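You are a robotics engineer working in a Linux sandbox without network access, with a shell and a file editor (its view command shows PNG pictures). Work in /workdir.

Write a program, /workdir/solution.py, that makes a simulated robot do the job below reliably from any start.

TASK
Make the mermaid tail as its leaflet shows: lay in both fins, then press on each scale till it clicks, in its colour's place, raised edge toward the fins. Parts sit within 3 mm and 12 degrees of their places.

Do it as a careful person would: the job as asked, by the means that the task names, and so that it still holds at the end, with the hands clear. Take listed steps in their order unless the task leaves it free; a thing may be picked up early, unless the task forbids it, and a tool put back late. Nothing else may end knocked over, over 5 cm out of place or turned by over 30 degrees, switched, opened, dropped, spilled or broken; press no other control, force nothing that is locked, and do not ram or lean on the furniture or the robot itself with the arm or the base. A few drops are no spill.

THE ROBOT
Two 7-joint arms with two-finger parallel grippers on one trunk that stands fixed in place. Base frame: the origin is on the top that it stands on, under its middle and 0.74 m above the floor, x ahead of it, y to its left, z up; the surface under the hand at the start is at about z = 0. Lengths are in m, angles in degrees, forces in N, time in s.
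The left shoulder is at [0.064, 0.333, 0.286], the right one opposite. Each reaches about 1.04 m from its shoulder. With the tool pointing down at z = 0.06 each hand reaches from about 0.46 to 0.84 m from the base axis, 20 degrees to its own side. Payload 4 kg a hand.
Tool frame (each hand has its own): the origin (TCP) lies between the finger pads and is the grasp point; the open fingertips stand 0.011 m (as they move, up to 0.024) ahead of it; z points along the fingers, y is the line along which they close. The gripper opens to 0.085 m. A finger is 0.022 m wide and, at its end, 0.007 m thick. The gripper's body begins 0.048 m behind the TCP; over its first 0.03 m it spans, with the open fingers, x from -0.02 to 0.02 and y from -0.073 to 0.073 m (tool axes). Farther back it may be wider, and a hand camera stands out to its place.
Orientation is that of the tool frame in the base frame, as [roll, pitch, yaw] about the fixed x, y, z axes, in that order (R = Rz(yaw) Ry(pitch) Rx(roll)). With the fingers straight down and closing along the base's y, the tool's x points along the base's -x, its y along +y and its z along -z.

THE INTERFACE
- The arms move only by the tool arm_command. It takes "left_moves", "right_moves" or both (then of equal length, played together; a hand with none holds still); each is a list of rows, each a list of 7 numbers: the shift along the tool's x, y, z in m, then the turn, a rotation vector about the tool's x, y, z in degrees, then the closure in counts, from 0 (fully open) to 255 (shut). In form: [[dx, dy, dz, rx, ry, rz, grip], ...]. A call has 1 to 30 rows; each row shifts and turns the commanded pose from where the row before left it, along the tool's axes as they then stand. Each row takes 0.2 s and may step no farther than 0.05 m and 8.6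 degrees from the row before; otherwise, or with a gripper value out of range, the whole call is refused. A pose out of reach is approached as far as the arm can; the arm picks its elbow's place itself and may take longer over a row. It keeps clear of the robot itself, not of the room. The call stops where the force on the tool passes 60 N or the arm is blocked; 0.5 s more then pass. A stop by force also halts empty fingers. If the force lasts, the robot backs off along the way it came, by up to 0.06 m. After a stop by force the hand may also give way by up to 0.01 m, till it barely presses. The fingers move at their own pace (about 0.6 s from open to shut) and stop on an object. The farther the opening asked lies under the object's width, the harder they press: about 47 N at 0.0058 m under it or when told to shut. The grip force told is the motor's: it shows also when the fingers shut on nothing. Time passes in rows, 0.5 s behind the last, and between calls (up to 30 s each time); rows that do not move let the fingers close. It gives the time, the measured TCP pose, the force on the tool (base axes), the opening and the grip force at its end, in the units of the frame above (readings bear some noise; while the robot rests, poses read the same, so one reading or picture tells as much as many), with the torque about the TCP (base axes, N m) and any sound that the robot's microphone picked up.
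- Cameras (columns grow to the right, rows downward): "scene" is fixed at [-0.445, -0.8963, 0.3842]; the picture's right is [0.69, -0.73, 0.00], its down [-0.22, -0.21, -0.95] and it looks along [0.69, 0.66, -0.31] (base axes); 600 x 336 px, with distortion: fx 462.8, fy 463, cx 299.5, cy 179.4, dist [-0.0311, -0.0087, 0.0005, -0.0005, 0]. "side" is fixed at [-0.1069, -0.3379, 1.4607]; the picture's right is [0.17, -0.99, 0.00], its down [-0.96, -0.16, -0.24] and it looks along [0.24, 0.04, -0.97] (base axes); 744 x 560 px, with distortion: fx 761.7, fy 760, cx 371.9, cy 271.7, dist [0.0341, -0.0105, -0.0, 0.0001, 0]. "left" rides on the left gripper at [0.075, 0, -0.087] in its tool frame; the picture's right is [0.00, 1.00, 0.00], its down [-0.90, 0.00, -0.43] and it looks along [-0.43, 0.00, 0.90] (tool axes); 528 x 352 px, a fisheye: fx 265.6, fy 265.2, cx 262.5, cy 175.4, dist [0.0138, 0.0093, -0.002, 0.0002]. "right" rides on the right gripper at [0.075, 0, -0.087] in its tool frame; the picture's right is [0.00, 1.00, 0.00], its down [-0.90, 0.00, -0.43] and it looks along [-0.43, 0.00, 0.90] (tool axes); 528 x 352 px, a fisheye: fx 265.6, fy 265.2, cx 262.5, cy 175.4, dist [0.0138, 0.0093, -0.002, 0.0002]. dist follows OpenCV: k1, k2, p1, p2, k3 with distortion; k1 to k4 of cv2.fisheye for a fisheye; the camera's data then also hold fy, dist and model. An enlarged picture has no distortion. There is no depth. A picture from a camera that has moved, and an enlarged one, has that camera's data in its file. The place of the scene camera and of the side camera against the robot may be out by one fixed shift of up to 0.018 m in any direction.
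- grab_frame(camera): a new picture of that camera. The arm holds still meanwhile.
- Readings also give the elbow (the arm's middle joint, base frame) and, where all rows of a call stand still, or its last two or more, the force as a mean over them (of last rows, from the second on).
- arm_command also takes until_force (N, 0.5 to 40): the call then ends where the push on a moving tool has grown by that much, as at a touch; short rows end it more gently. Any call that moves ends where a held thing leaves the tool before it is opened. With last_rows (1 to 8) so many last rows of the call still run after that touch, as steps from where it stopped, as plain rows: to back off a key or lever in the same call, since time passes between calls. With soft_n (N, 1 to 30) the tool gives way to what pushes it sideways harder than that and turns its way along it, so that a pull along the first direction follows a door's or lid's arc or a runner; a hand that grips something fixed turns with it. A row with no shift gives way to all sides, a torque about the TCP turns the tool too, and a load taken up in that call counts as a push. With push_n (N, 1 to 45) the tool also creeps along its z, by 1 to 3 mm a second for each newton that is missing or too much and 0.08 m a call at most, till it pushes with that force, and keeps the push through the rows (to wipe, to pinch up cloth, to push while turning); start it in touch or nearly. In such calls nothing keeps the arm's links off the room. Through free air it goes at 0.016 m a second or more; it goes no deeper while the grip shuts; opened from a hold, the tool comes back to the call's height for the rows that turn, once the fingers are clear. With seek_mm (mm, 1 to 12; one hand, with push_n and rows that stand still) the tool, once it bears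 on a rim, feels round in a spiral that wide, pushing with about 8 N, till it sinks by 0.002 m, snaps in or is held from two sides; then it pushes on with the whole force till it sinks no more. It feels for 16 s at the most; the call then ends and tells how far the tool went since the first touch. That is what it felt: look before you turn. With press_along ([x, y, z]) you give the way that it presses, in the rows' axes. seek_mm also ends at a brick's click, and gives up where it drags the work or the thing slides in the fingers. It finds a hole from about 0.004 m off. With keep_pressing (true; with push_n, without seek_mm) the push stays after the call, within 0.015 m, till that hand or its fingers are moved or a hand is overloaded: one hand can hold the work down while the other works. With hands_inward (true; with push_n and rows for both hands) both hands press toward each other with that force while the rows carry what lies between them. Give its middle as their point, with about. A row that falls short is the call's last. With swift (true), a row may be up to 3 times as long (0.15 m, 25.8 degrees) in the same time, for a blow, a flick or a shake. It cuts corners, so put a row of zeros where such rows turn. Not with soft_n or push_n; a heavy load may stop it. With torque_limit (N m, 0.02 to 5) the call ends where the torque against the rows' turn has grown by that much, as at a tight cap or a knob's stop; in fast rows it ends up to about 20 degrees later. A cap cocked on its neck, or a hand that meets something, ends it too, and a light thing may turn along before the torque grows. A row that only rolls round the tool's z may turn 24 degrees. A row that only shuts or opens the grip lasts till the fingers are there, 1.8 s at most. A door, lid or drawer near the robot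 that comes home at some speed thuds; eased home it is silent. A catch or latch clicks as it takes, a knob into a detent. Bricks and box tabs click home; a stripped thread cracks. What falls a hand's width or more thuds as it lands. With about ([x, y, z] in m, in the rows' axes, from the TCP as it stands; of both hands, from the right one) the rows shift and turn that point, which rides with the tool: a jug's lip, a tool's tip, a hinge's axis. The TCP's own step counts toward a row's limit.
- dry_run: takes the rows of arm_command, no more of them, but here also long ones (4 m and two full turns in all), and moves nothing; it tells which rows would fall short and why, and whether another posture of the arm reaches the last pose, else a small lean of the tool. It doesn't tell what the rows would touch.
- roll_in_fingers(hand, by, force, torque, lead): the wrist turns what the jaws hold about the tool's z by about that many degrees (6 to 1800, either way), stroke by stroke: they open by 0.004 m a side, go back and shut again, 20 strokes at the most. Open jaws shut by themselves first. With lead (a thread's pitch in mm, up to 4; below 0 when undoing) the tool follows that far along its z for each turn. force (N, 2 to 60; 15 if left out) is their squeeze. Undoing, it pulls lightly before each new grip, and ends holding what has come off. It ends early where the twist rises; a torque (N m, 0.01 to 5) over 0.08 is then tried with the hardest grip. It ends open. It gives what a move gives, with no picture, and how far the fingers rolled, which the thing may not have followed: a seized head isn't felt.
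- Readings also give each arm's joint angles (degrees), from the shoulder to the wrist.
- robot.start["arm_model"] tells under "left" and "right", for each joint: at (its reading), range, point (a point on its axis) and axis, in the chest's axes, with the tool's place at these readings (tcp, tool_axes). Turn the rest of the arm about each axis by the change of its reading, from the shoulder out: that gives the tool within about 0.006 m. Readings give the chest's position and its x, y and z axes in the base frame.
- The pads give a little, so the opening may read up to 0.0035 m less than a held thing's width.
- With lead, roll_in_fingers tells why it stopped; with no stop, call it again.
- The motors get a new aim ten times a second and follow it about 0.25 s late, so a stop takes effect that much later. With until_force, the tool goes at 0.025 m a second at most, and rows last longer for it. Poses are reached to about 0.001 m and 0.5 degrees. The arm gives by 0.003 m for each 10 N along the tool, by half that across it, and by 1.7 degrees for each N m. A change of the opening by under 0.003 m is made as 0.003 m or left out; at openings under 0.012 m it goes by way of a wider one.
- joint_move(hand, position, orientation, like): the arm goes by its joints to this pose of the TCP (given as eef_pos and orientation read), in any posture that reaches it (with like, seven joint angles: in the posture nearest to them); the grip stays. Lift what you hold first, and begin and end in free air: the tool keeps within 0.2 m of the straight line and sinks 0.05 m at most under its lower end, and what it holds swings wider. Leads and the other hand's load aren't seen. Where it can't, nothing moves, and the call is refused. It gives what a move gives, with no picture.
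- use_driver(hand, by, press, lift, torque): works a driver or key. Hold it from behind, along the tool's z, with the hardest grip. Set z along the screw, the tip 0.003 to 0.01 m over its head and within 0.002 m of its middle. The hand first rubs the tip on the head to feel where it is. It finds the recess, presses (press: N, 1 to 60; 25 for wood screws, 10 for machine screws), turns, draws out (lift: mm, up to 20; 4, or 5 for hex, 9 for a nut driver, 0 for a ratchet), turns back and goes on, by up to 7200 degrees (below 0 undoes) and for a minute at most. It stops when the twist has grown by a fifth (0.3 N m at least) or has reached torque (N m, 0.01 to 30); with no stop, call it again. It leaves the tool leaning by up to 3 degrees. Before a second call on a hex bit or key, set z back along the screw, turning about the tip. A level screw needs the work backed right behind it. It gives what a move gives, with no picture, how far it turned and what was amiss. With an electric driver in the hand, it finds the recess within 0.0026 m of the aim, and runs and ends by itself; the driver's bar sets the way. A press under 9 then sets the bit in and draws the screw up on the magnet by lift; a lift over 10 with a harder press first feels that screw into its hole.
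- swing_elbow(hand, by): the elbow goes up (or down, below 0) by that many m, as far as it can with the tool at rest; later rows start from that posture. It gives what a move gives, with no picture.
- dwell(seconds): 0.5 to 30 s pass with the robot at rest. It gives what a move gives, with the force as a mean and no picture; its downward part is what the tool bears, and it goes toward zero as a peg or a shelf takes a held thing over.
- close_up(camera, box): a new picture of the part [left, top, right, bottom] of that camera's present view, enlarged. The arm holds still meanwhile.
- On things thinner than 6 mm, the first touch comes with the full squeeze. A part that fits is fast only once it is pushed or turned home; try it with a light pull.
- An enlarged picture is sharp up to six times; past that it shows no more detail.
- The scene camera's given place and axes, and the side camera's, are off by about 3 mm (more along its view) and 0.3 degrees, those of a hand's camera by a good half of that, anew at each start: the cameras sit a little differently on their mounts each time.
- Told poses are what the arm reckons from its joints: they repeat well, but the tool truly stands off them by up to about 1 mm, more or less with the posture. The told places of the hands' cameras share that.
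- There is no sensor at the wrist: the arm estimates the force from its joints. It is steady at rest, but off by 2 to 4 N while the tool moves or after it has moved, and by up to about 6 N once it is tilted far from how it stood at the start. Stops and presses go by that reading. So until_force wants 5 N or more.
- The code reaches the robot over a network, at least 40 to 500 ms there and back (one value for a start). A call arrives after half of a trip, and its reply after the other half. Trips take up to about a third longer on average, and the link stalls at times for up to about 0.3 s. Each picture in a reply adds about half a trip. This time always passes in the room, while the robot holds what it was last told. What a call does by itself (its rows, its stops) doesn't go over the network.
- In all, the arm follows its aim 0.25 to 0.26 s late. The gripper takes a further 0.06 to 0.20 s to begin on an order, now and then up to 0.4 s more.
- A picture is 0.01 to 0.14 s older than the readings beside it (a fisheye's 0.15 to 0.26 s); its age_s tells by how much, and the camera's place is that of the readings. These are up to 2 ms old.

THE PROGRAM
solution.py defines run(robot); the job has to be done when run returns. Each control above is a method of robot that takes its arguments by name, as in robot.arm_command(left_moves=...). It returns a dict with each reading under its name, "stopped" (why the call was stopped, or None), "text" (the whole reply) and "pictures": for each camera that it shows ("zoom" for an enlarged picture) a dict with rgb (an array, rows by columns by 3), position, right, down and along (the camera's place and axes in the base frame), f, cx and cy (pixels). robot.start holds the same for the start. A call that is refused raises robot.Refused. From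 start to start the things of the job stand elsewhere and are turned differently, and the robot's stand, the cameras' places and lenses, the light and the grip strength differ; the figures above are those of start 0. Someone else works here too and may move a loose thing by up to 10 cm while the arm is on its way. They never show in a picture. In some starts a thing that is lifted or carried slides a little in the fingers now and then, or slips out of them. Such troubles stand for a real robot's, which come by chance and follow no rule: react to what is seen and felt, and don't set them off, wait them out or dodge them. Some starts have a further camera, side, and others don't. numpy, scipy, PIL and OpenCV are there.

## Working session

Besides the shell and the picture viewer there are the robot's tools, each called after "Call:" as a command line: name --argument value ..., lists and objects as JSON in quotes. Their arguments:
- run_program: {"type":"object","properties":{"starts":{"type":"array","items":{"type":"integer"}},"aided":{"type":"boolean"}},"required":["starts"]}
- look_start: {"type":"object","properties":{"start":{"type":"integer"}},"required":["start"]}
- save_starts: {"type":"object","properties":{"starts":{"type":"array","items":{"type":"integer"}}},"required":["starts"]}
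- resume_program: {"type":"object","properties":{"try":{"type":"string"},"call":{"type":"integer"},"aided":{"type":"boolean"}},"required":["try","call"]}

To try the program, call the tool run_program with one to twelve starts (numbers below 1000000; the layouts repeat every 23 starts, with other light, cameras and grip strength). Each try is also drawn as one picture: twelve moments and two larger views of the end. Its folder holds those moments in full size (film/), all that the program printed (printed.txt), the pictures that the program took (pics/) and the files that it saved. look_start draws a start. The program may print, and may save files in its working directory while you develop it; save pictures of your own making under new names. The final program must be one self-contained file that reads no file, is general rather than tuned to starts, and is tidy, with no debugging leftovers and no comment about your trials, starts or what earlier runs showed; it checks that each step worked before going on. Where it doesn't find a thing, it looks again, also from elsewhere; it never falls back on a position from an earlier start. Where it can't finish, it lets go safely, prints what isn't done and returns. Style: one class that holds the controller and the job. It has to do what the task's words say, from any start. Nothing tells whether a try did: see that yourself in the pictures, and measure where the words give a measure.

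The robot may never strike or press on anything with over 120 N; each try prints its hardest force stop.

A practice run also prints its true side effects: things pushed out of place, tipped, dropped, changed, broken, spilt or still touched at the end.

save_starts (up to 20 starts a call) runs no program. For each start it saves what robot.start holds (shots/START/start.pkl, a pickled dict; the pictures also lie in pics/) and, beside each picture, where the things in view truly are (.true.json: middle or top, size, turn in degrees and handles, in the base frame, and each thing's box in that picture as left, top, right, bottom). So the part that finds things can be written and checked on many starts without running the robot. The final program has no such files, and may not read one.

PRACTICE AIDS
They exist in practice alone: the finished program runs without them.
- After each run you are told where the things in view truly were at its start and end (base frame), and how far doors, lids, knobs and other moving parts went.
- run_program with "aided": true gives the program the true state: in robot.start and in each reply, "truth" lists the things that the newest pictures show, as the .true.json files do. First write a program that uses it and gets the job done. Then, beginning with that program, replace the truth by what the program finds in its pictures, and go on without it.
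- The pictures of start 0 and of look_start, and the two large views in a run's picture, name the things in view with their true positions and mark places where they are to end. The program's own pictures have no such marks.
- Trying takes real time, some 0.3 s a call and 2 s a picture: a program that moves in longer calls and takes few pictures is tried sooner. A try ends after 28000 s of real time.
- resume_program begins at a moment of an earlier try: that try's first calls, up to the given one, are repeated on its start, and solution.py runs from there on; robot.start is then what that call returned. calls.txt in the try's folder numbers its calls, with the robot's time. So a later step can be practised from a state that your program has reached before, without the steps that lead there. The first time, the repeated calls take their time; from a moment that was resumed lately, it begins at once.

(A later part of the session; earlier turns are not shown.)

```bash
cd /workdir; for s in 0 6 18; do echo == $s; tail -n 9 runs/018_start$s/log.txt | cut -c1-250 | sed 's/  */ /g'; done; echo == 20; grep -A14 "plan 4 " runs/018_start20/log.txt | cut -c1-150 | sed 's/  */ /g'; echo == 4;  grep -E "REFUSED" runs/018_start4/log.txt | cut -c1-150 | head -3
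```

```text
== 0
 337 TRAVEL FAILED left [ 53.3 70.3 -1.3 22.8 9.5 98.4 126.3] [ 62.8 42.6 0. 83.5 -9.5 41.8 -56.5]
 339 REFUSED it found no way there; nothing moved {'hand': 'left', 'position': [0.47999999999999965, -0.1353414605188087, 0.10999999999999993], 'orientation': [166.0, 1.2722218725854067e-14, -3.81666561775622e-14], 'like': [42.79075388976429, 46.58
 339 TRAVEL FAILED left [ 53.2 70.3 -1.3 22.8 9.5 98.4 126.3] [ 42.8 46.6 0. 75. -13.5 49.6 -34.8]
 341 REFUSED it found no way there; nothing moved {'hand': 'left', 'position': [0.47999999999999965, -0.1353414605188087, 0.10999999999999993], 'orientation': [166.0, 1.2722218725854067e-14, -3.81666561775622e-14], 'like': [42.79075388976429, 46.58
 341 TRAVEL FAILED left [ 53.2 70.3 -1.3 22.8 9.5 98.4 126.3] [ 42.8 46.6 0. 75. -13.5 49.6 -34.8]
 343 REFUSED it found no way there; nothing moved {'hand': 'left', 'position': [0.47999999999999965, -0.1353414605188087, 0.10999999999999993], 'orientation': [166.0, 1.2722218725854067e-14, -3.81666561775622e-14], 'like': [42.79075388976429, 46.58
 343 TRAVEL FAILED left [ 53.2 70.3 -1.3 22.8 9.5 98.4 126.3] [ 42.8 46.6 0. 75. -13.5 49.6 -34.8]
 345 REFUSED it found no way there; nothing moved {'hand': 'left', 'position': [0.47999999999999965, -0.1353414605188087, 0.10999999999999993], 'orientation': [166.0, 1.2722218725854067e-14, -3.81666561775622e-14], 'like': [42.79075388976429, 46.58
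 345 TRAVEL FAILED left [ 53.2 70.3 -1.3 22.8 9.4 98.4 126.3] [ 42.8 46.6 0. 75. -13.5 49.6 -34.8]
== 6
 797 TRAVEL FAILED right [ 72.3 67.8 -2.3 29. -14.1 82.1 -32.2] [ 70.8 58.4 0. 50.1 12.7 81.9 109.6]
 800 REFUSED it found no way there; nothing moved {'hand': 'right', 'position': [0.4373638015162926, 0.07540421352657962, 0.10999999999999988], 'orientation': [-165.86790155849943, 7.7608788378011795, -148.05269905622038], 'like': [55.8072459943875
 800 TRAVEL FAILED right [ 72.3 67.9 -2.3 29. -14.1 82. -32.2] [ 55.8 43.1 0. 83.2 19.9 54.2 143.4]
 801 REFUSED it found no way there; nothing moved {'hand': 'right', 'position': [0.4373638015162926, 0.07540421352657962, 0.10999999999999988], 'orientation': [-165.86790155849943, 7.7608788378011795, -148.05269905622038], 'like': [55.8072459943875
 801 TRAVEL FAILED right [ 72.3 67.9 -2.3 29. -14.1 82. -32.2] [ 55.8 43.1 0. 83.2 19.9 54.2 143.4]
 803 REFUSED it found no way there; nothing moved {'hand': 'right', 'position': [0.4373638015162926, 0.07540421352657962, 0.10999999999999988], 'orientation': [-165.86790155849943, 7.7608788378011795, -148.05269905622038], 'like': [55.8072459943875
 803 TRAVEL FAILED right [ 72.3 67.9 -2.3 29. -14.1 82. -32.2] [ 55.8 43.1 0. 83.2 19.9 54.2 143.4]
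 805 REFUSED it found no way there; nothing moved {'hand': 'right', 'position': [0.4373638015162926, 0.07540421352657962, 0.10999999999999988], 'orientation': [-165.86790155849943, 7.7608788378011795, -148.05269905622038], 'like': [55.8072459943875
 805 TRAVEL FAILED right [ 72.3 67.9 -2.3 29. -14.1 82. -32.2] [ 55.8 43.1 0. 83.2 19.9 54.2 143.4]
== 18
 153 stock 11 [38, 39] [ 464. -136. 16.] 0.4s pink[460.7 -130.6 0.0 y-109.7 t0.0]0.92 missing 3
 161 stock 12 [40, 41] [496. -44. 16.] 0.5s white[492.0 -44.6 0.0 y68.9 t0.0]0.92 pink[460.4 -129.3 0.0 y-109.1 t0.0]0.97 missing 2
 170 stock 13 [42, 43] [ 172. -152. 16.] 0.2s purple[169.4 -153.6 0.0 y96.3 t0.0]0.99 missing 1
 176 stock 14 [44, 45] [ 140. -248. 16.] 0.3s purple[138.7 -245.5 0.0 y-148.6 t0.0]0.97 missing 0
 177 == plan 0 call 142 fin 1 right fin[472.5 241.4 0.0 y-110.8 t0.0]0.84 cost 111 direct True closing 90 lean 0 slant 0 0.3s
 190 stock 15 [47, 46] [472.5 241.4 0. ] 0.6s pink[396.6 240.9 0.0 y-69.9 t0.0]1.00 fin[472.4 243.3 0.0 y-111.4 t0.0]0.94 missing 0
 196 pick True 0.0468
 205 form 48 True [207.4 92.8 -0.0 y-95.4 t0.0]
 208 hold 49 True [-3.2 0.1 4.5] [-1. 4.5 0.1]
== 20
 366 == plan 4 call 264 white scale 1 of row 2 left white[435.3 300.0 1.3 y-89.9 t17.5]0.98 cost 90 direct True closing 0 lean 0 slant 18 0.2s
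 377 stock 25 [74, 73] [438.5 298.9 11.9] 0.2s white[435.9 299.8 2.0 y-89.6 t16.2]0.90 missing 0
 384 pick True 0.0502
 393 form 75 True [233.5 -84.1 -0.0 y83.5 t0.0]
 395 hold 76 FAILED [-0. 0. 0.] [0. 0. 0.]
 402 hold 77 True [ 0.2 -0.2 -0. ] [0.8 0. 0. ]
 407 lower 0.3 err [-0.1 0.1] F [-1.3 2.4 3.9]
 414 stock 26 [78, 79] [480. 220. 11.1] 0.3s white[479.6 219.9 0.0 y-89.8 t0.0]0.97 missing 0
 414 lies [ 0.1 -0.4 -0. ] [-0. -0. 0.2]
 414 == plan 5 call 294 white scale 1 of row 2 left white[381.3 -179.1 0.0 y-119.4 t0.0]0.99 cost 121 direct True closing 0 lean 0 slant 14 0.3s
 423 stock 27 [81, 80] [ 381.3 -179.1 11.1] 0.2s white[381.8 -178.4 0.0 y-119.3 t0.0]0.93 missing 0
 429 pick True 0.0502
 439 form 82 True [233.1 -84.1 -0.0 y83.5 t0.0]
 441 hold 83 FAILED [-0. 0. 0.] [0. 0. 0.]
 450 hold 84 FAILED [-0. 0. 0.] [0. 0. 0.]
== 4
  445  REFUSED it found no way there; nothing moved {'hand': 'right', 'position': [0.11139464939282669, 0.09441577014758876, 0.14261079110995462], 'or
  501  REFUSED it found no way there; nothing moved {'hand': 'right', 'position': [0.09270577909168655, 0.12888012105254154, 0.14242351671888437], 'or
  501  REFUSED it found no way there; nothing moved {'hand': 'right', 'position': [0.09949778426141818, 0.10681501998017826, 0.1508342789558182], 'ori
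```

```bash
cd /workdir && wc -l src/*.py && cat src/1_poses.py src/2_robot.py src/3_parts.py
```

```text
   97 src/1_poses.py
  121 src/2_robot.py
  132 src/3_parts.py
  289 src/4_vision.py
  728 src/5_job.py
 1367 total
"""Builds the mermaid tail: lays both fins into the form, then presses on the scales row by row.

Lengths are in metres, angles in degrees, poses are 4 x 4 matrices in the base frame.
"""
import time
from types import SimpleNamespace as Record

import cv2
import numpy as np
from scipy import ndimage
from scipy.optimize import least_squares
from scipy.spatial.transform import Rotation

# ---------------------------------------------------------------------------------------- Poses

inv = np.linalg.inv


def length(vectors):
    return np.linalg.norm(vectors, axis=-1)


def unit(vectors):
    return vectors / (length(vectors)[..., None] + 1e-12)


def turn(axis, degrees):
    """Turns about a coordinate axis."""
    angle = np.radians(np.asarray(degrees, float))
    i, j = {"x": (1, 2), "y": (2, 0), "z": (0, 1)}[axis]
    T = np.tile(np.eye(4), angle.shape + (1, 1))
    T[..., i, i] = T[..., j, j] = np.cos(angle)
    T[..., j, i] = np.sin(angle)
    T[..., i, j] = -np.sin(angle)
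    return T


def shift(x=0.0, y=0.0, z=0.0):
    offset = np.stack(np.broadcast_arrays(x, y, z), -1)
    T = np.tile(np.eye(4), offset.shape[:-1] + (1, 1))
    T[..., :3, 3] = offset
    return T


def pose(axes, origin):
    T = shift(*np.moveaxis(np.asarray(origin, float), -1, 0))
    T[..., :3, :3] = axes
    return T


def nudge(step):
    """The pose change for a shift and a rotation vector (radians), given as six numbers."""
    return pose(Rotation.from_rotvec(step[..., 3:]).as_matrix(), step[..., :3])


def place(T, points):
    return points @ np.swapaxes(T[..., :3, :3], -1, -2) + T[..., None, :3, 3]


def origin(T):
    return T[..., :3, 3]


def heading(T):
    return np.degrees(np.arctan2(T[..., 1, 0], T[..., 0, 0]))


def angle_between(a, b):
    return np.degrees(np.arccos(np.clip((unit(a) * unit(b)).sum(-1), -1, 1)))


def every(*values):
    """All combinations of the values, as one flat array for each."""
    return [grid.ravel() for grid in np.meshgrid(*values, indexing="ij")]


def level(points, z):
    return np.c_[points[:, :2], np.full(len(points), z)]


def balls(centres, radius=0.0):
    """Obstacles are rows of x, y, z and radius."""
    return np.c_[centres, np.full(len(centres), radius)]


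def placed_balls(T, obstacles):
    return np.c_[place(T, obstacles[:, :3]), obstacles[:, 3]]


def apart(a, b):
    """The level distance between points."""
    return length(a[..., :2] - b[..., :2])


UP = np.array([0.0, 0.0, 1.0])
DOWN = turn("y", 180)

# ------------------------------------------------------------------------------------ The robot

HANDS = ("left", "right")
SWIVELS = np.array([0.0, -15, 15, -35, 35])
ARM_RADIUS = 0.055
TRAVEL_HEIGHT = 0.11
GRAZE = 0.0015  # the fingers may come this much nearer to a flat top than to anything else
# The camera pole between the arms, as balls (x, y, z, radius): foot, neck, shaft and bracket.
POLE = np.r_[[[0, 0, 0, 0.053], [0, 0, 0.02, 0.053], [0, 0, 0.06, 0.04]],
             np.linspace([-0.015, 0, 0.13, 0.03], [-0.07, 0, 0.4, 0.03], 8),
             np.c_[tuple(every(np.linspace(-0.04, 0.062, 7), [-0.015, 0.015], [0.1], [0.019]))]]


def arm_geometry(model, chest):
    """The arm's links when it stands straight up, unwound from the told model."""
    T, points, signs = np.eye(4), [], []
    for point, axis, angle in zip(np.array(model["point"]), np.array(model["axis"]), model["at"]):
        points.append(place(T, point)[0])
        signs.append(np.sign((T[:3, :3] @ axis).sum()))
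        back = Rotation.from_rotvec(-unit(axis) * angle, degrees=True).as_matrix()
        T = T @ pose(back, point - back @ point)
    tcp = place(T, np.array(model["tcp"]))[0]
    shoulder = np.array([*points[0][:2], points[1][2]])
    return Record(shoulder=shoulder + chest, signs=np.array(signs), range=np.array(model["range"]),
                  offset=points[2][1] - shoulder[1], jog=points[5][1] - points[2][1],
                  upper=points[3][2] - points[1][2], fore=points[5][2] - points[3][2], hand=tcp[2] - points[5][2])


def forward(arm, joints):
    """Elbow, wrist and tool pose at these joint angles."""
    a = np.moveaxis(joints * arm.signs, -1, 0)
    elbow = (shift(*arm.shoulder) @ turn("z", a[0]) @ turn("y", a[1]) @ shift(y=arm.offset) @ turn("z", a[2])
             @ shift(0, arm.jog, arm.upper) @ turn("y", a[3]))
    wrist = elbow @ shift(z=arm.fore) @ turn("z", a[4]) @ turn("y", a[5])
    return origin(elbow), origin(wrist), wrist @ turn("z", a[6] + 180) @ shift(z=arm.hand)


def postures(arm, tools):
    """Elbow-up joint angles for each tool pose and each swivel of the upper arm; NaN where there are none."""
    to = (origin(tools) - tools[..., :3, 2] * arm.hand - arm.shoulder)[..., None, :]
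    a3 = np.radians(SWIVELS) + 0 * to[..., 0]
    c3, s3 = np.cos(a3), np.sin(a3)
    rest = arm.offset ** 2 + arm.jog ** 2 + arm.upper ** 2 + arm.fore ** 2 + 2 * arm.offset * arm.jog * c3
    by_cos, by_sin = 2 * arm.upper * arm.fore, 2 * arm.offset * arm.fore * s3
    with np.errstate(invalid="ignore"):
        a4 = np.arctan2(by_sin, by_cos) + np.arccos(((to ** 2).sum(-1) - rest) / np.hypot(by_cos, by_sin))
        ux = c3 * arm.fore * np.sin(a4) - s3 * arm.jog
        uy = s3 * arm.fore * np.sin(a4) + c3 * arm.jog + arm.offset
        uz = arm.upper + arm.fore * np.cos(a4)
        a2 = np.arccos(to[..., 2] / np.hypot(ux, uz)) - np.arctan2(ux, uz)
    a1 = np.arctan2(to[..., 1], to[..., 0]) - np.arctan2(uy, np.cos(a2) * ux + np.sin(a2) * uz)
    a1, a2, a3, a4 = np.degrees([a1, a2, a3, a4])
    forearm = turn("z", a1) @ turn("y", a2) @ turn("z", a3) @ turn("y", a4)
    M = np.swapaxes(forearm[..., :3, :3], -1, -2) @ tools[..., None, :3, :3]
    a5, a6, a7 = np.degrees([np.arctan2(M[..., 1, 2], M[..., 0, 2]), np.arccos(np.clip(M[..., 2, 2], -1, 1)),
                             np.arctan2(-M[..., 2, 1], M[..., 2, 0])])
    return (np.stack([a1, a2, a3, a4, a5, a6, a7], -1) * arm.signs + 180) % 360 - 180


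def strain(arm, joints):
    """How awkward postures are: near a stop, a stretched elbow or a straight wrist; infinite beyond."""
    room = np.minimum(joints - arm.range[:, 0], arm.range[:, 1] - joints).min(-1)
    room = np.min([room, np.abs(joints[..., 3]) - 15, np.abs(joints[..., 5]) - 8, 125 - np.abs(joints[..., 0])], 0)
    return np.where(room > 2.5, 3 * np.maximum(15 - room, 0) + 0.4 * np.abs(joints[..., 2]), np.inf)


def backed_off(tools):
    """The tool poses drawn back along the fingers up to the height for travel."""
    rise = np.maximum(TRAVEL_HEIGHT - tools[..., 2, 3], 0.04)
    return tools @ shift(z=-rise / np.maximum(-tools[..., 2, 2], 0.3))


def approaches(arm, tools):
    """For each tool pose, the cost of coming down to it and the joint angles to begin from."""
    low, high = postures(arm, tools), postures(arm, backed_off(tools))
    slant = angle_between(tools[:, :3, 2], -UP)[:, None]
    cost = (strain(arm, low) + strain(arm, high)) / 2 + np.maximum(slant - 20, 0)
    cost = np.where((np.abs(low - high).max(-1) < 60) & (slant < 62), cost, np.inf)
    return cost.min(1), high[np.arange(len(tools)), cost.argmin(1)]


def arm_balls(arm, joints):
    """Balls that cover an arm from its foot to its gripper's body."""
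    elbow, wrist, tool = forward(arm, joints)
    knots = [arm.shoulder * [1, 1, 0], arm.shoulder, elbow, wrist, place(tool, -0.12 * UP)[0]]
    return balls(np.concatenate([np.linspace(a, b, 12) for a, b in zip(knots, knots[1:])]), ARM_RADIUS)


def fingertip(width):
    """How far the fingertips stand ahead of the TCP at this opening."""
    return np.sqrt(0.0571 ** 2 - (width / 2 - 0.0055) ** 2) - 0.032


def hand_boxes(width):
    """Lower and upper corners of boxes that cover the half of a hand toward its +y, in the tool frame."""
    tip, gap = fingertip(width), width / 2
    return np.array([[[-0.011, gap, tip - 0.04], [0.011, gap + 0.0068, tip]],
                     [[-0.011, gap, tip - 0.04], [0.011, gap + 0.0135, tip - 0.0065]],
                     [[-0.02, gap, -0.09], [0.02, gap + 0.032, tip - 0.036]],
                     [[-0.02, -0.01, -0.09], [0.02, 0.05, -0.048]],
                     [[-0.055, -0.01, -0.17], [0.1, 0.05, -0.08]],
                     [[-0.047, -0.01, -0.3], [0.047, 0.047, -0.17]]])


def box_corners(boxes):
    return boxes[:, np.array(every([0, 1], [0, 1], [0, 1])).T, [0, 1, 2]]


def clearance(tools, width, obstacles):
    """The least gap between the hand at each tool pose and the table or the balls."""
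    boxes = hand_boxes(width)
    corners = box_corners(boxes).reshape(-1, 3)
    gaps = place(tools, np.r_[corners, corners * [1, -1, 1]])[..., 2].min(-1) + GRAZE
    points = place(inv(tools), obstacles[:, :3]).astype(np.float32)
    points[..., 1] = np.abs(points[..., 1])
    for low, high in boxes.astype(np.float32):
        outside = np.maximum(low - points, points - high)
        distance = length(np.maximum(outside, 0)) + np.minimum(outside.max(-1), 0) - obstacles[:, 3]
        gaps = np.minimum(gaps, distance.min(-1, initial=np.inf))
    return gaps

# ------------------------------------------------------------------------------------ The things

# The leaflet's rows of scales, from the fins on.
PATTERN = [["purple"],
           ["white", "white"],
           ["white", "pink", "white"],
           ["purple", "pink", "pink", "purple"],
           ["pink", "white", "pink"],
           ["purple", "pink", "pink", "purple"]]


def slab(outline, top, bottom, spacing, straight=0.0):
    """A flat shape: evenly spaced points on the top edge of an anticlockwise outline, their tangents, and its top.

    Sides shorter than `straight` only stand for rounded corners and get no points.
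    """
    sides = np.roll(outline, -1, 0) - outline
    ends = np.cumsum(length(sides))
    along = np.arange(spacing / 2, ends[-1], spacing)
    i = np.searchsorted(ends, along)
    rim = outline[i] + sides[i] - unit(sides[i]) * (ends[i] - along)[:, None]
    keep = length(sides[i]) > straight
    grid = np.c_[tuple(every(*map(np.arange, outline.min(0), outline.max(0), [spacing] * 2)))]
    inside = [cv2.pointPolygonTest(outline.astype(np.float32), tuple(point), True) > spacing / 3 for point in grid]
    return Record(outline=outline, top=top, bottom=bottom, rim=level(rim[keep], top), face=level(grid[inside], top),
                  tangents=level(unit(sides[i[keep]]), 0), edge=level(rim, top))


def hull_points(shape, T):
    return place(T, np.r_[level(shape.outline, shape.top), level(shape.outline, shape.bottom)])


def rectangle(x0, x1, y0, y1):
    return np.array([[x0, y0], [x1, y0], [x1, y1], [x0, y1]])


def grasp_set(grips, height, bites):
    """Tool poses in a part's frame that pinch its rim, leaning by various angles about the closing line.

    A grip is the closing direction, the middle's x, the width, a cost, and whether it serves to put the part in.
    A leaning finger takes the rim with its lower corner.
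    """
    i, flip, lean, bite = every(range(len(grips)), [0, 180], [0, -8, 8, -16, 16, -26, 26, -36, 36, -46, 46, -56, 56], bites)
    closing, x, width, cost, direct = np.array(grips, float)[i].T
    corner = np.sign(lean) * np.minimum(np.abs(lean) * 0.0003, 0.0095 - bite)
    tools = (shift(x, 0, height) @ turn("z", closing + flip - 90) @ DOWN @ turn("y", lean)
             @ shift(corner, 0, bite - fingertip(width)))
    return Record(tools=tools, width=width, direct=(direct > 0) & (np.abs(lean) < 40),
                  cost=cost + 1.5 * np.abs(lean) + 8000 * (max(bites) - bite))


def scale_shape():
    """A scale's plate, with x toward its round, raised edge; the hub stands under it."""
    arc = np.radians(np.linspace(-115, 115, 60))
    disc = np.c_[0.003 + 0.022 * np.cos(arc), 0.022 * np.sin(arc)]
    shape = slab(np.r_[disc, [[-0.02495, 0.0069], [-0.02495, -0.0069]]], 0.0025, -0.0025, 0.0037)
    shape.rest = shift(z=0.0111) @ turn("y", -14)
    shape.seated, shape.perched = 0.0014, 0.0055  # how far above its place it rests around the peg, and on top of it
    hub = place(inv(shape.rest), level(disc[::6] * 0.25, 0))
    shape.solid = balls(np.r_[shape.face + 0.001 * UP, shape.edge, shape.edge - 0.005 * UP, hub])
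    sideways = [(closing, 0.003, 0.0435, 30 + abs(closing - 90), False) for closing in range(60, 121, 15)]
    shape.grasps = grasp_set([(0, 0, 0.05, 0, True)] + sideways, 0, [0.002, 0.0035])
    return shape


def fin_shape():
    """A fin, with x toward its pointed end."""
    arc = np.radians(np.arange(0, 360, 3))
    shape = slab(np.c_[0.0497 * np.cos(arc), 0.023 * np.sin(arc) * (1 - 0.24 * np.cos(arc))], 0.009, 0, 0.0043)
    shape.rest = np.eye(4)
    shape.seated, shape.perched = 0.0002, 0.003  # how far above its place it rests within the ring, and on top of it
    shape.solid = balls(np.r_[shape.face + 0.002 * UP, shape.edge])
    grips = [(90, -0.01, 0.047, 0, True), (90, -0.02, 0.046, 40, True), (90, 0.002, 0.046, 40, True)]
    shape.grasps = grasp_set(grips, 0.006, [0.002])
    return shape


def form_shape():
    """The form, with x toward the fins, and the places on it in the order in which they are filled."""
    half = np.array([[-162, 89], [-160, 95.5], [-153, 98.5], [-63, 100.2], [-50, 98], [-38, 92], [53, 34], [82, 79],
                     [89.5, 87], [101, 90.8], [149, 97.2], [157, 94.5], [157.8, 86], [128.8, 0]]) / 1000
    shape = slab(np.r_[half, half[-2::-1] * [1, -1]][::-1], 0.014, 0, 0.004, straight=0.02)
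    shape.places = [Record(name=f"fin {n}", kind="fin", foot=shift(0.1051, 0.05 * side, shape.top) @ turn("z", 42 * side))
                    for n, side in ((1, 1), (2, -1))]
    for row, colours in enumerate(PATTERN):
        for n, colour in enumerate(colours):
            foot = shift(0.04 - 0.034 * row, (n - (len(colours) - 1) / 2) * 0.047, shape.top)
            shape.places.append(Record(name=f"{colour} scale {n + 1} of row {row + 1}", kind=colour, foot=foot))
    rings = [place(spot.foot, level(FIN.edge * 1.06, 0.003)) for spot in shape.places[:2]]
    pegs = np.array([origin(spot.foot) + 0.003 * UP for spot in shape.places[2:]])
    shape.solid = np.r_[balls(np.concatenate([shape.face, shape.edge] + rings), -GRAZE), balls(pegs, 0.003)]
    return shape


def board_shape():
    shape = slab(rectangle(-0.104, 0.104, -0.104, 0.104), 0.012, 0, 0.004)
    pins = np.c_[tuple(every([-0.075, 0, 0.075], [-0.075, 0, 0.075], [0.0145]))]
    shape.solid = np.r_[balls(shape.face, -GRAZE), balls(shape.edge, -GRAZE / 2), balls(pins, 0.003)]
    return shape


def leaflet_shape():
    """The leaning leaflet, from the middle of its lower edge, with x toward its back and the wall behind it."""
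    face = place(turn("y", -60), level(np.c_[tuple(every(np.linspace(0, 0.3, 26), np.linspace(-0.21, 0.21, 36)))], 0))
    wall = np.c_[tuple(every([0.25], np.arange(-1, 1, 0.05), np.arange(0, 0.6, 0.05)))]
    foot = np.c_[tuple(every(np.arange(0, 0.17, 0.015), [-0.21, 0.21], [0]))]
    return Record(solid=np.r_[balls(np.r_[face, foot], 0.006), balls(wall, 0.04)], hull=np.r_[face, foot])


SCALE, FIN = scale_shape(), fin_shape()
FORM, BOARD, LEAFLET = form_shape(), board_shape(), leaflet_shape()
SHAPES = {"fin": FIN, "pink": SCALE, "purple": SCALE, "white": SCALE}
COLOURS = {"fin": "pink", "pink": "pink", "purple": "purple", "white": "white"}


def foot_of(part):
    """The pose of a part's underside, which is level when it stands as it should."""
    return part.pose @ inv(SHAPES[part.kind].rest)


def solid_of(part):
    return placed_balls(part.pose, SHAPES[part.kind].solid)


def covers(upper, lower):
    """Whether the one part would be caught if the other were lifted straight up."""
    if apart(origin(upper.pose), origin(lower.pose)) > 0.1 or upper is lower:
        return False
    a, b = solid_of(upper)[:, None], solid_of(lower)[None]
    near = apart(a, b) < 0.0025
    return near.sum() > 2 and (a[..., 2] - b[..., 2])[near].mean() > 0
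```

```bash
cd /workdir && cat src/4_vision.py
```

```text
# ------------------------------------------------------------------------------------- Pictures

# Shades of each material against the table's grey: log red/green, log blue/green, log brightness.
SHADES = {
    "table": [(0, 0, -0.9), (0, 0, -0.6), (0, 0, -0.3), (0, 0, 0)],
    "white": [(0.04, -0.02, 0.36), (0.04, -0.02, 0.6)],
    "pink": [(0.34, 0.09, 0.25), (0.19, 0.05, 0.35), (0.45, 0.12, -0.1), (0.24, 0.07, -0.3)],
    "purple": [(0.33, 0.36, 0.03), (0.17, 0.19, 0.3), (0.45, 0.5, -0.35), (0.58, 0.68, -0.55), (0.2, 0.22, -0.4)],
    "teal": [(-0.13, -0.03, 0.3), (-0.16, -0.04, 0), (-0.3, -0.04, -0.3)],
    "wood": [(0.2, -0.36, 0.2), (0.16, -0.25, 0.3), (0.25, -0.45, -0.3)],
    "other": [(0.85, 0.9, -0.3), (1.2, 1.3, -0.6)],
}
MATERIALS = list(SHADES)
VIEW_ERROR = 0.0003


def tones(rgb):
    red, green, blue = np.moveaxis(np.log(rgb.astype(np.float32) + 6), -1, 0)
    return np.stack([red - green, blue - green, (red + green + blue) / 3], -1)


def project(view, points):
    seen = place(inv(view.camera), points)
    return seen[..., :2] / np.maximum(seen[..., 2:], 1e-3) * view.f + view.centre


def read(layer, pixels):
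    """A layer's values at an array of pixel places; NaN outside it."""
    rows = pixels.reshape(len(pixels), -1, 2).astype(np.float32)
    values = cv2.remap(layer, rows, None, cv2.INTER_LINEAR, borderValue=(np.nan,) * 4)
    return values.reshape(pixels.shape[:-1] + layer.shape[2:])


def paint(view, layer, points, value, margin):
    """Fills the convex hull of the points in a layer of the view, with a margin in pixels."""
    ahead = points[place(inv(view.camera), points)[:, 2] > 0.005]
    if len(ahead) > 2:
        hull = cv2.convexHull(np.clip(project(view, ahead), -2e4, 2e4).astype(np.int32))
        cv2.fillConvexPoly(layer, hull, value)
        cv2.polylines(layer, [hull], True, value, 2 * margin + 1)


def hide(view, points, margin=2):
    paint(view, view.hidden, points, 1, margin)


def classify(view, grey):
    """Gives the view its colour contrasts and, for each material, how likely each pixel shows it."""
    tone = tones(cv2.GaussianBlur(view.rgb, (0, 0), 0.8)) - grey.astype(np.float32)
    neutral = length(tone[..., :2]) < 0.1
    light = np.where(neutral & (view.hidden == 0), tone[..., 2], 0)
    shrink = 15 * view.distance / (0.11 * view.f)
    small = cv2.resize(np.clip(light * 100 + 128, 0, 255).astype(np.uint8), None, fx=shrink, fy=shrink, interpolation=cv2.INTER_AREA)
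    glare = (cv2.resize(cv2.medianBlur(small, 15), light.shape[::-1]).astype(np.float32) - 128) / 100
    tone[..., 2] -= glare * neutral
    weights = np.array([22, 22, 8], np.float32)
    far = np.array([np.min([(((tone - np.float32(shade)) * weights) ** 2).sum(-1) for shade in shades], 0) for shades in SHADES.values()])
    odds = np.exp((far.min(0) - far) / 2)
    view.likely = dict(zip(MATERIALS, odds / odds.sum(0)))
    mix = np.array([[1, 1, 1], [5, -5, 0], [0, -5, 5]], np.float32) / 3
    view.contrast = cv2.GaussianBlur(view.rgb.astype(np.float32), (0, 0), 0.5) @ mix.T / np.float32(np.exp(grey[2]))


def layers(view, material):
    """The view's contrasts and how likely it shows the material or a highlight on it."""
    stack = np.dstack([view.contrast, view.likely[material] + view.likely["white"] * (material in ("pink", "purple"))])
    stack[view.hidden > 0] = np.nan
    return stack


def find_edges(shape, poses, view, stack, reach):
    """Searches across each rim point's edge. Gives the directions searched, the offsets found and their strengths.

    Where the shape's side is in sight, its top and bottom edges are matched together.
    """
    sight = place(inv(poses), origin(view.camera)[None]) - shape.rim
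    across = unit(np.cross(shape.tangents, sight))
    side_seen = (np.cross(shape.tangents, UP) * sight).sum(-1, keepdims=True) > 0
    steps = np.arange(-8, 9, dtype=np.float32) / 6
    strength, likely = 0, []
    for points in (shape.rim, shape.rim - side_seen * (shape.top - shape.bottom) * UP):
        middle, end = (project(view, place(poses, points + across * k)).astype(np.float32)[..., None, :] for k in (0, reach))
        profile = read(stack, middle + (end - middle) * steps[:, None])
        change = profile[..., 3:-1, :3] - profile[..., 1:-3, :3]
        change = np.sqrt(np.einsum("...k,...k", change, change))
        strength = strength + change / (change + 0.2) / 2
        likely.append(profile[..., 3])
    inside, outside = (likely[0][..., :-4] + likely[0][..., 1:-3]) / 2, (likely[1][..., 4:] + likely[1][..., 3:-1]) / 2
    merit = strength * (0.3 + 0.7 * inside) * (1 - 0.6 * outside) * (1 - 0.25 * steps[2:-2] ** 2)
    seen = np.isfinite(merit[..., 4:9]).all(-1)
    merit = np.nan_to_num(merit)
    best = merit[..., 1:-1].argmax(-1)[..., None] + 1
    before, peak, after = (np.take_along_axis(merit, best + k, -1)[..., 0] for k in (-1, 0, 1))
    between = np.clip((after - before) / (2 * (2 * peak - before - after).clip(1e-6)), -1, 1)
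    offsets = (best[..., 0] - 6 + between) * reach / 6
    return across, offsets, np.where(seen, peak, np.nan)


def fit(shape, poses, views, material, reaches, spread):
    """Fits a shape to its edges in the views from each of the poses.

    `spread` tells how far off the poses may be, in their own axes (three shifts, three turns in radians).
    The result holds for the first view; the arm's errors may shift the others sideways against it.
    """
    stacks, count = [layers(view, material) for view in views], len(views)
    sideways = np.array([view.camera[:3, :2] for view in views])
    prior = 1 / np.r_[spread, [1e-6] * 2, [VIEW_ERROR] * 2 * (count - 1)] ** 2
    drift = np.zeros((len(poses), len(prior)))
    for reach in reaches:
        shifts = np.einsum("vik,pvk->vip", sideways, drift[:, 6:].reshape(-1, count, 2))
        found = [find_edges(shape, shift(*by) @ poses, view, stack, reach) for by, view, stack in zip(shifts, views, stacks)]
        across, offsets, strength = (np.concatenate(part, 1) for part in zip(*found))
        by_view = (across @ np.swapaxes(poses[:, :3, :3], 1, 2)).reshape(len(poses), count, -1, 3) @ sideways
        by_view = (by_view[:, :, :, None] * np.eye(count)[:, None, :, None]).reshape(len(poses), -1, 2 * count)
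        slopes = np.concatenate([across, np.cross(np.tile(shape.rim, (count, 1)), across), by_view], -1)
        trust = np.minimum(np.nan_to_num(strength) / 0.3, 1) ** 2 / (0.3 * reach) ** 2
        misses = offsets
        for tolerance in (1.0, 0.5, 0.25, 0.2):
            weighted = np.swapaxes(slopes, 1, 2) * (trust / (1 + (misses / (tolerance * reach)) ** 2))[:, None]
            step = np.linalg.solve(weighted @ slopes + np.diag(prior), weighted @ offsets[..., None] - (prior * drift)[..., None])
            misses = offsets - (slopes @ step)[..., 0]
        poses, drift = poses @ nudge(step[:, :6, 0]), drift + step[..., 0]
    seen = np.isfinite(strength)
    support = np.minimum(np.nan_to_num(strength) / 0.1, 1) / (1 + (misses / (0.4 * reach)) ** 4)
    return Record(poses=poses, support=support.sum(1) / np.maximum(seen.sum(1), 1), seen=seen.mean(1),
                  across=across, misses=misses, strength=strength)


def shows(views, material, points):
    """For each view, how likely it shows the material at the points; NaN where it does not see them."""
    return np.array([read(np.where(view.hidden > 0, np.float32(np.nan), view.likely[material]), project(view, points))
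                     for view in views])


def mean_seen(values, axis, weights=1.0):
    weights = np.isfinite(values) * weights
    return (np.nan_to_num(values) * weights).sum(axis) / np.maximum(weights.sum(axis), 1e-9)


def inner_points(shape):
    return np.concatenate([shape.rim[::2] * [k, k, 1] for k in (0.85, 0.65, 0.35)])


def judge(kind, poses, views, reaches, spread=(0.02,) * 3 + (0.6,) * 3):
    """Fits a kind of part from each pose. Gives the poses and their scores, best first, without doubles."""
    shape = SHAPES[kind]
    result = fit(shape, poses, views, COLOURS[kind], reaches, spread)
    poses = result.poses
    filled = mean_seen(shows(views, COLOURS[kind], place(poses, inner_points(shape))), (0, 2))
    scores = result.support * np.minimum(filled / 0.8, 1) * np.minimum(0.4 + result.seen, 1) * (result.seen > 0.25)
    scores *= hull_points(shape, poses)[..., 2].min(-1) > -0.004
    marks = place(poses, shape.rim[::10])
    kept = []
    for i in np.argsort(-scores):
        if not kept or length(marks[kept] - marks[i]).max(-1).min() > 0.004:
            kept.append(i)
    return poses[kept], scores[kept]


def guesses(kind, views, centre, radius, tipped):
    """Poses from which to search for a kind of part, wherever its colour shows within the radius."""
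    x, y = np.meshgrid(*[np.arange(-radius - 0.02, radius + 0.02, 0.002)] * 2)
    grid = np.stack([x, y, 0 * x], -1) + centre
    cover = cv2.GaussianBlur(mean_seen(shows(views, COLOURS[kind], grid), 0), (0, 0), 2 if tipped else 3.5)
    cover[np.hypot(x, y) > radius] = 0
    seeds = []
    while cover.max() > (0.6 if tipped else 0.7) and len(seeds) < 25:
        seeds.append(grid.reshape(-1, 3)[cover.argmax()])
        cover[length(grid - seeds[-1]) < (0.016 if kind == "fin" else 0.011)] = 0
    if kind == "fin":
        rests = shift(z=-0.012)[None]
    elif tipped:
        rests = turn("z", np.arange(0, 360, 72)) @ turn("y", 38) @ turn("z", -np.arange(0, 360, 72))
    else:
        rests = turn("y", -14)[None]
    seed, yaw, rest = every(range(len(seeds)), np.arange(0, 360, 36), range(len(rests)))
    return shift(*np.array(seeds)[seed].T) @ turn("z", yaw) @ rests[rest] if seeds else np.zeros((0, 4, 4))


def find_parts(views, centre, radius, expected, fixed):
    """The fins and scales within the radius, but for the fixed ones.

    The clearest is taken first and hidden, so that it does not count against what lies under it.
    """
    views = [Record(**{**vars(view), "hidden": view.hidden.copy()}) for view in views]
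    parts = []
    for tipped in (False, True):
        hopes = {}
        for kind in SHAPES:
            poses = guesses(kind, views, centre, radius, tipped)
            if len(poses):
                poses = judge(kind, poses, views, [0.009, 0.007, 0.005])[0]
            poses = np.array([*poses[:20 + len(poses) // 5], *(part.pose for part in expected if part.kind == kind)])
            if len(poses):
                hopes[kind] = judge(kind, poses, views, [0.005, 0.004, 0.003, 0.002])[0][:25]
        while hopes:
            judged = {kind: judge(kind, poses, views, [0.002]) for kind, poses in hopes.items()}
            kind = max(judged, key=lambda name: judged[name][1][0])
            T, score = (values[0] for values in judge(kind, judged[kind][0][:1], views, [0.002, 0.0015]))
            if score < (0.68 if tipped else 0.8):
                break
            parts.append(Record(kind=kind, pose=T, score=score))
            for view in views:
                hide(view, hull_points(SHAPES[kind], T))
            hopes = {kind: poses[scores > 0.3] for kind, (poses, scores) in judged.items() if scores[0] > 0.3}
        for view in views:
            for part in fixed:
                hide(view, hull_points(SHAPES[part.kind], part.pose))
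    return [part for part in parts if part.pose[2, 2] > 0.2 and part.pose[2, 3] < 0.065
            and not any(same_place(part, other) for other in fixed)]


def same_place(a, b):
    return a.kind == b.kind and length(origin(a.pose) - origin(b.pose)) < 0.012


CELL = 0.004
CELLS = np.stack(np.meshgrid(np.arange(0, 0.85, CELL), np.arange(-1, 1, CELL), [0.013], indexing="ij"), -1)[:, :, 0]


def from_above(views, material):
    """How likely the material lies at each cell of the table, trusting steep views most."""
    steepness = np.array([unit(origin(view.camera) - CELLS)[..., 2] ** 8 for view in views])
    return mean_seen(shows(views, material, CELLS), 0, steepness)


def match(layer, inside, outside, headings):
    """The level pose at which the layer is most present at the inside points and absent at each outside set."""
    middle = int(max(length(points[:, :2]).max() for points in outside) / CELL) + 2
    best = Record(score=-np.inf)
    for angle in headings:
        kernel = np.zeros((2 * middle + 1,) * 2, np.float32)
        for points, weight in [(inside, 1)] + [(points, -1 / len(outside)) for points in outside]:
            np.add.at(kernel, tuple(np.round(place(turn("z", angle), points)[:, :2] / CELL).astype(int).T + middle),
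                      weight / len(points))
        scores = cv2.filter2D(layer.astype(np.float32), -1, kernel, borderType=cv2.BORDER_CONSTANT)
        if scores.max() > best.score:
            best = Record(score=scores.max(), pose=shift(*CELLS.reshape(-1, 3)[scores.argmax(), :2]) @ turn("z", angle))
    return best


def locate(shape, material, views, layer, headings):
    """The pose of a large flat thing that lies on the table, or None."""
    outward = np.cross(shape.tangents, UP)
    found = match(layer, shape.face[::3], [shape.rim + outward * 0.012], headings)
    if found.score > 0.45:
        result = fit(shape, found.pose[None], views, material, [0.014, 0.008, 0.005, 0.004], [0.02, 0.02, 1e-5, 1e-5, 1e-5, 0.1])
        if result.support[0] > 0.5:
            return result.poses[0]
    return None


def locate_leaflet(views):
    """The leaflet's lower edge: a white band of its length, with the table before it and beside it."""
    def band(xs, ys):
        return level(np.c_[tuple(every(xs, ys))], 0)

    along, beside = np.linspace(-0.2, 0.2, 80), [-0.235, -0.225, -0.215, 0.215, 0.225, 0.235]
    found = match(from_above(views, "white"), band([0.004, 0.008, 0.012], along),
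                  [band([-0.004, -0.008], along), band([0.004, 0.008, 0.012], beside)], np.arange(-30, 31))
    return found.pose @ shift(0.005) if found.score > 0.25 else None


def calibrate(views, form, mount):
    """Refines the camera's mount on the tool and the form's pose, so that all views agree on the form's outline."""
    told = mount
    for reach in (0.008, 0.004, 0.003):
        sightings = []
        for view in views:
            view.camera = view.tool @ mount
            result = fit(FORM, form[None], [view], "teal", [reach] * 2, [0.004] * 3 + [0.01] * 3)
            good = (np.nan_to_num(result.strength[0]) > 0.1) & (np.abs(result.misses[0]) < 0.4 * reach)
            rim, across, T = FORM.rim[good], result.across[0][good], inv(view.camera) @ result.poses[0]
            sightings.append((view.tool, rim, across @ T[:3, :3].T, place(T, rim + across * result.misses[0][good, None])))

        def changed(x):
            return form @ shift(x[0], x[1]) @ turn("z", x[2]), mount @ nudge(x[3:])

        def misses(x):
            new_form, new_mount = changed(x)
            edges = [((place(inv(tool @ new_mount) @ new_form, rim) - seen) * across).sum(-1) / 0.003
                     for tool, rim, across, seen in sightings]
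            off = inv(told) @ new_mount
            return np.concatenate(edges + [origin(off) / 0.003, Rotation.from_matrix(off[:3, :3]).as_rotvec() / 0.004])

        form, mount = changed(least_squares(misses, np.zeros(9), x_scale="jac").x)
    support = np.mean([len(rim) for _, rim, _, _ in sightings]) / len(FORM.rim)
    return (form, mount) if support > 0.5 else None
```

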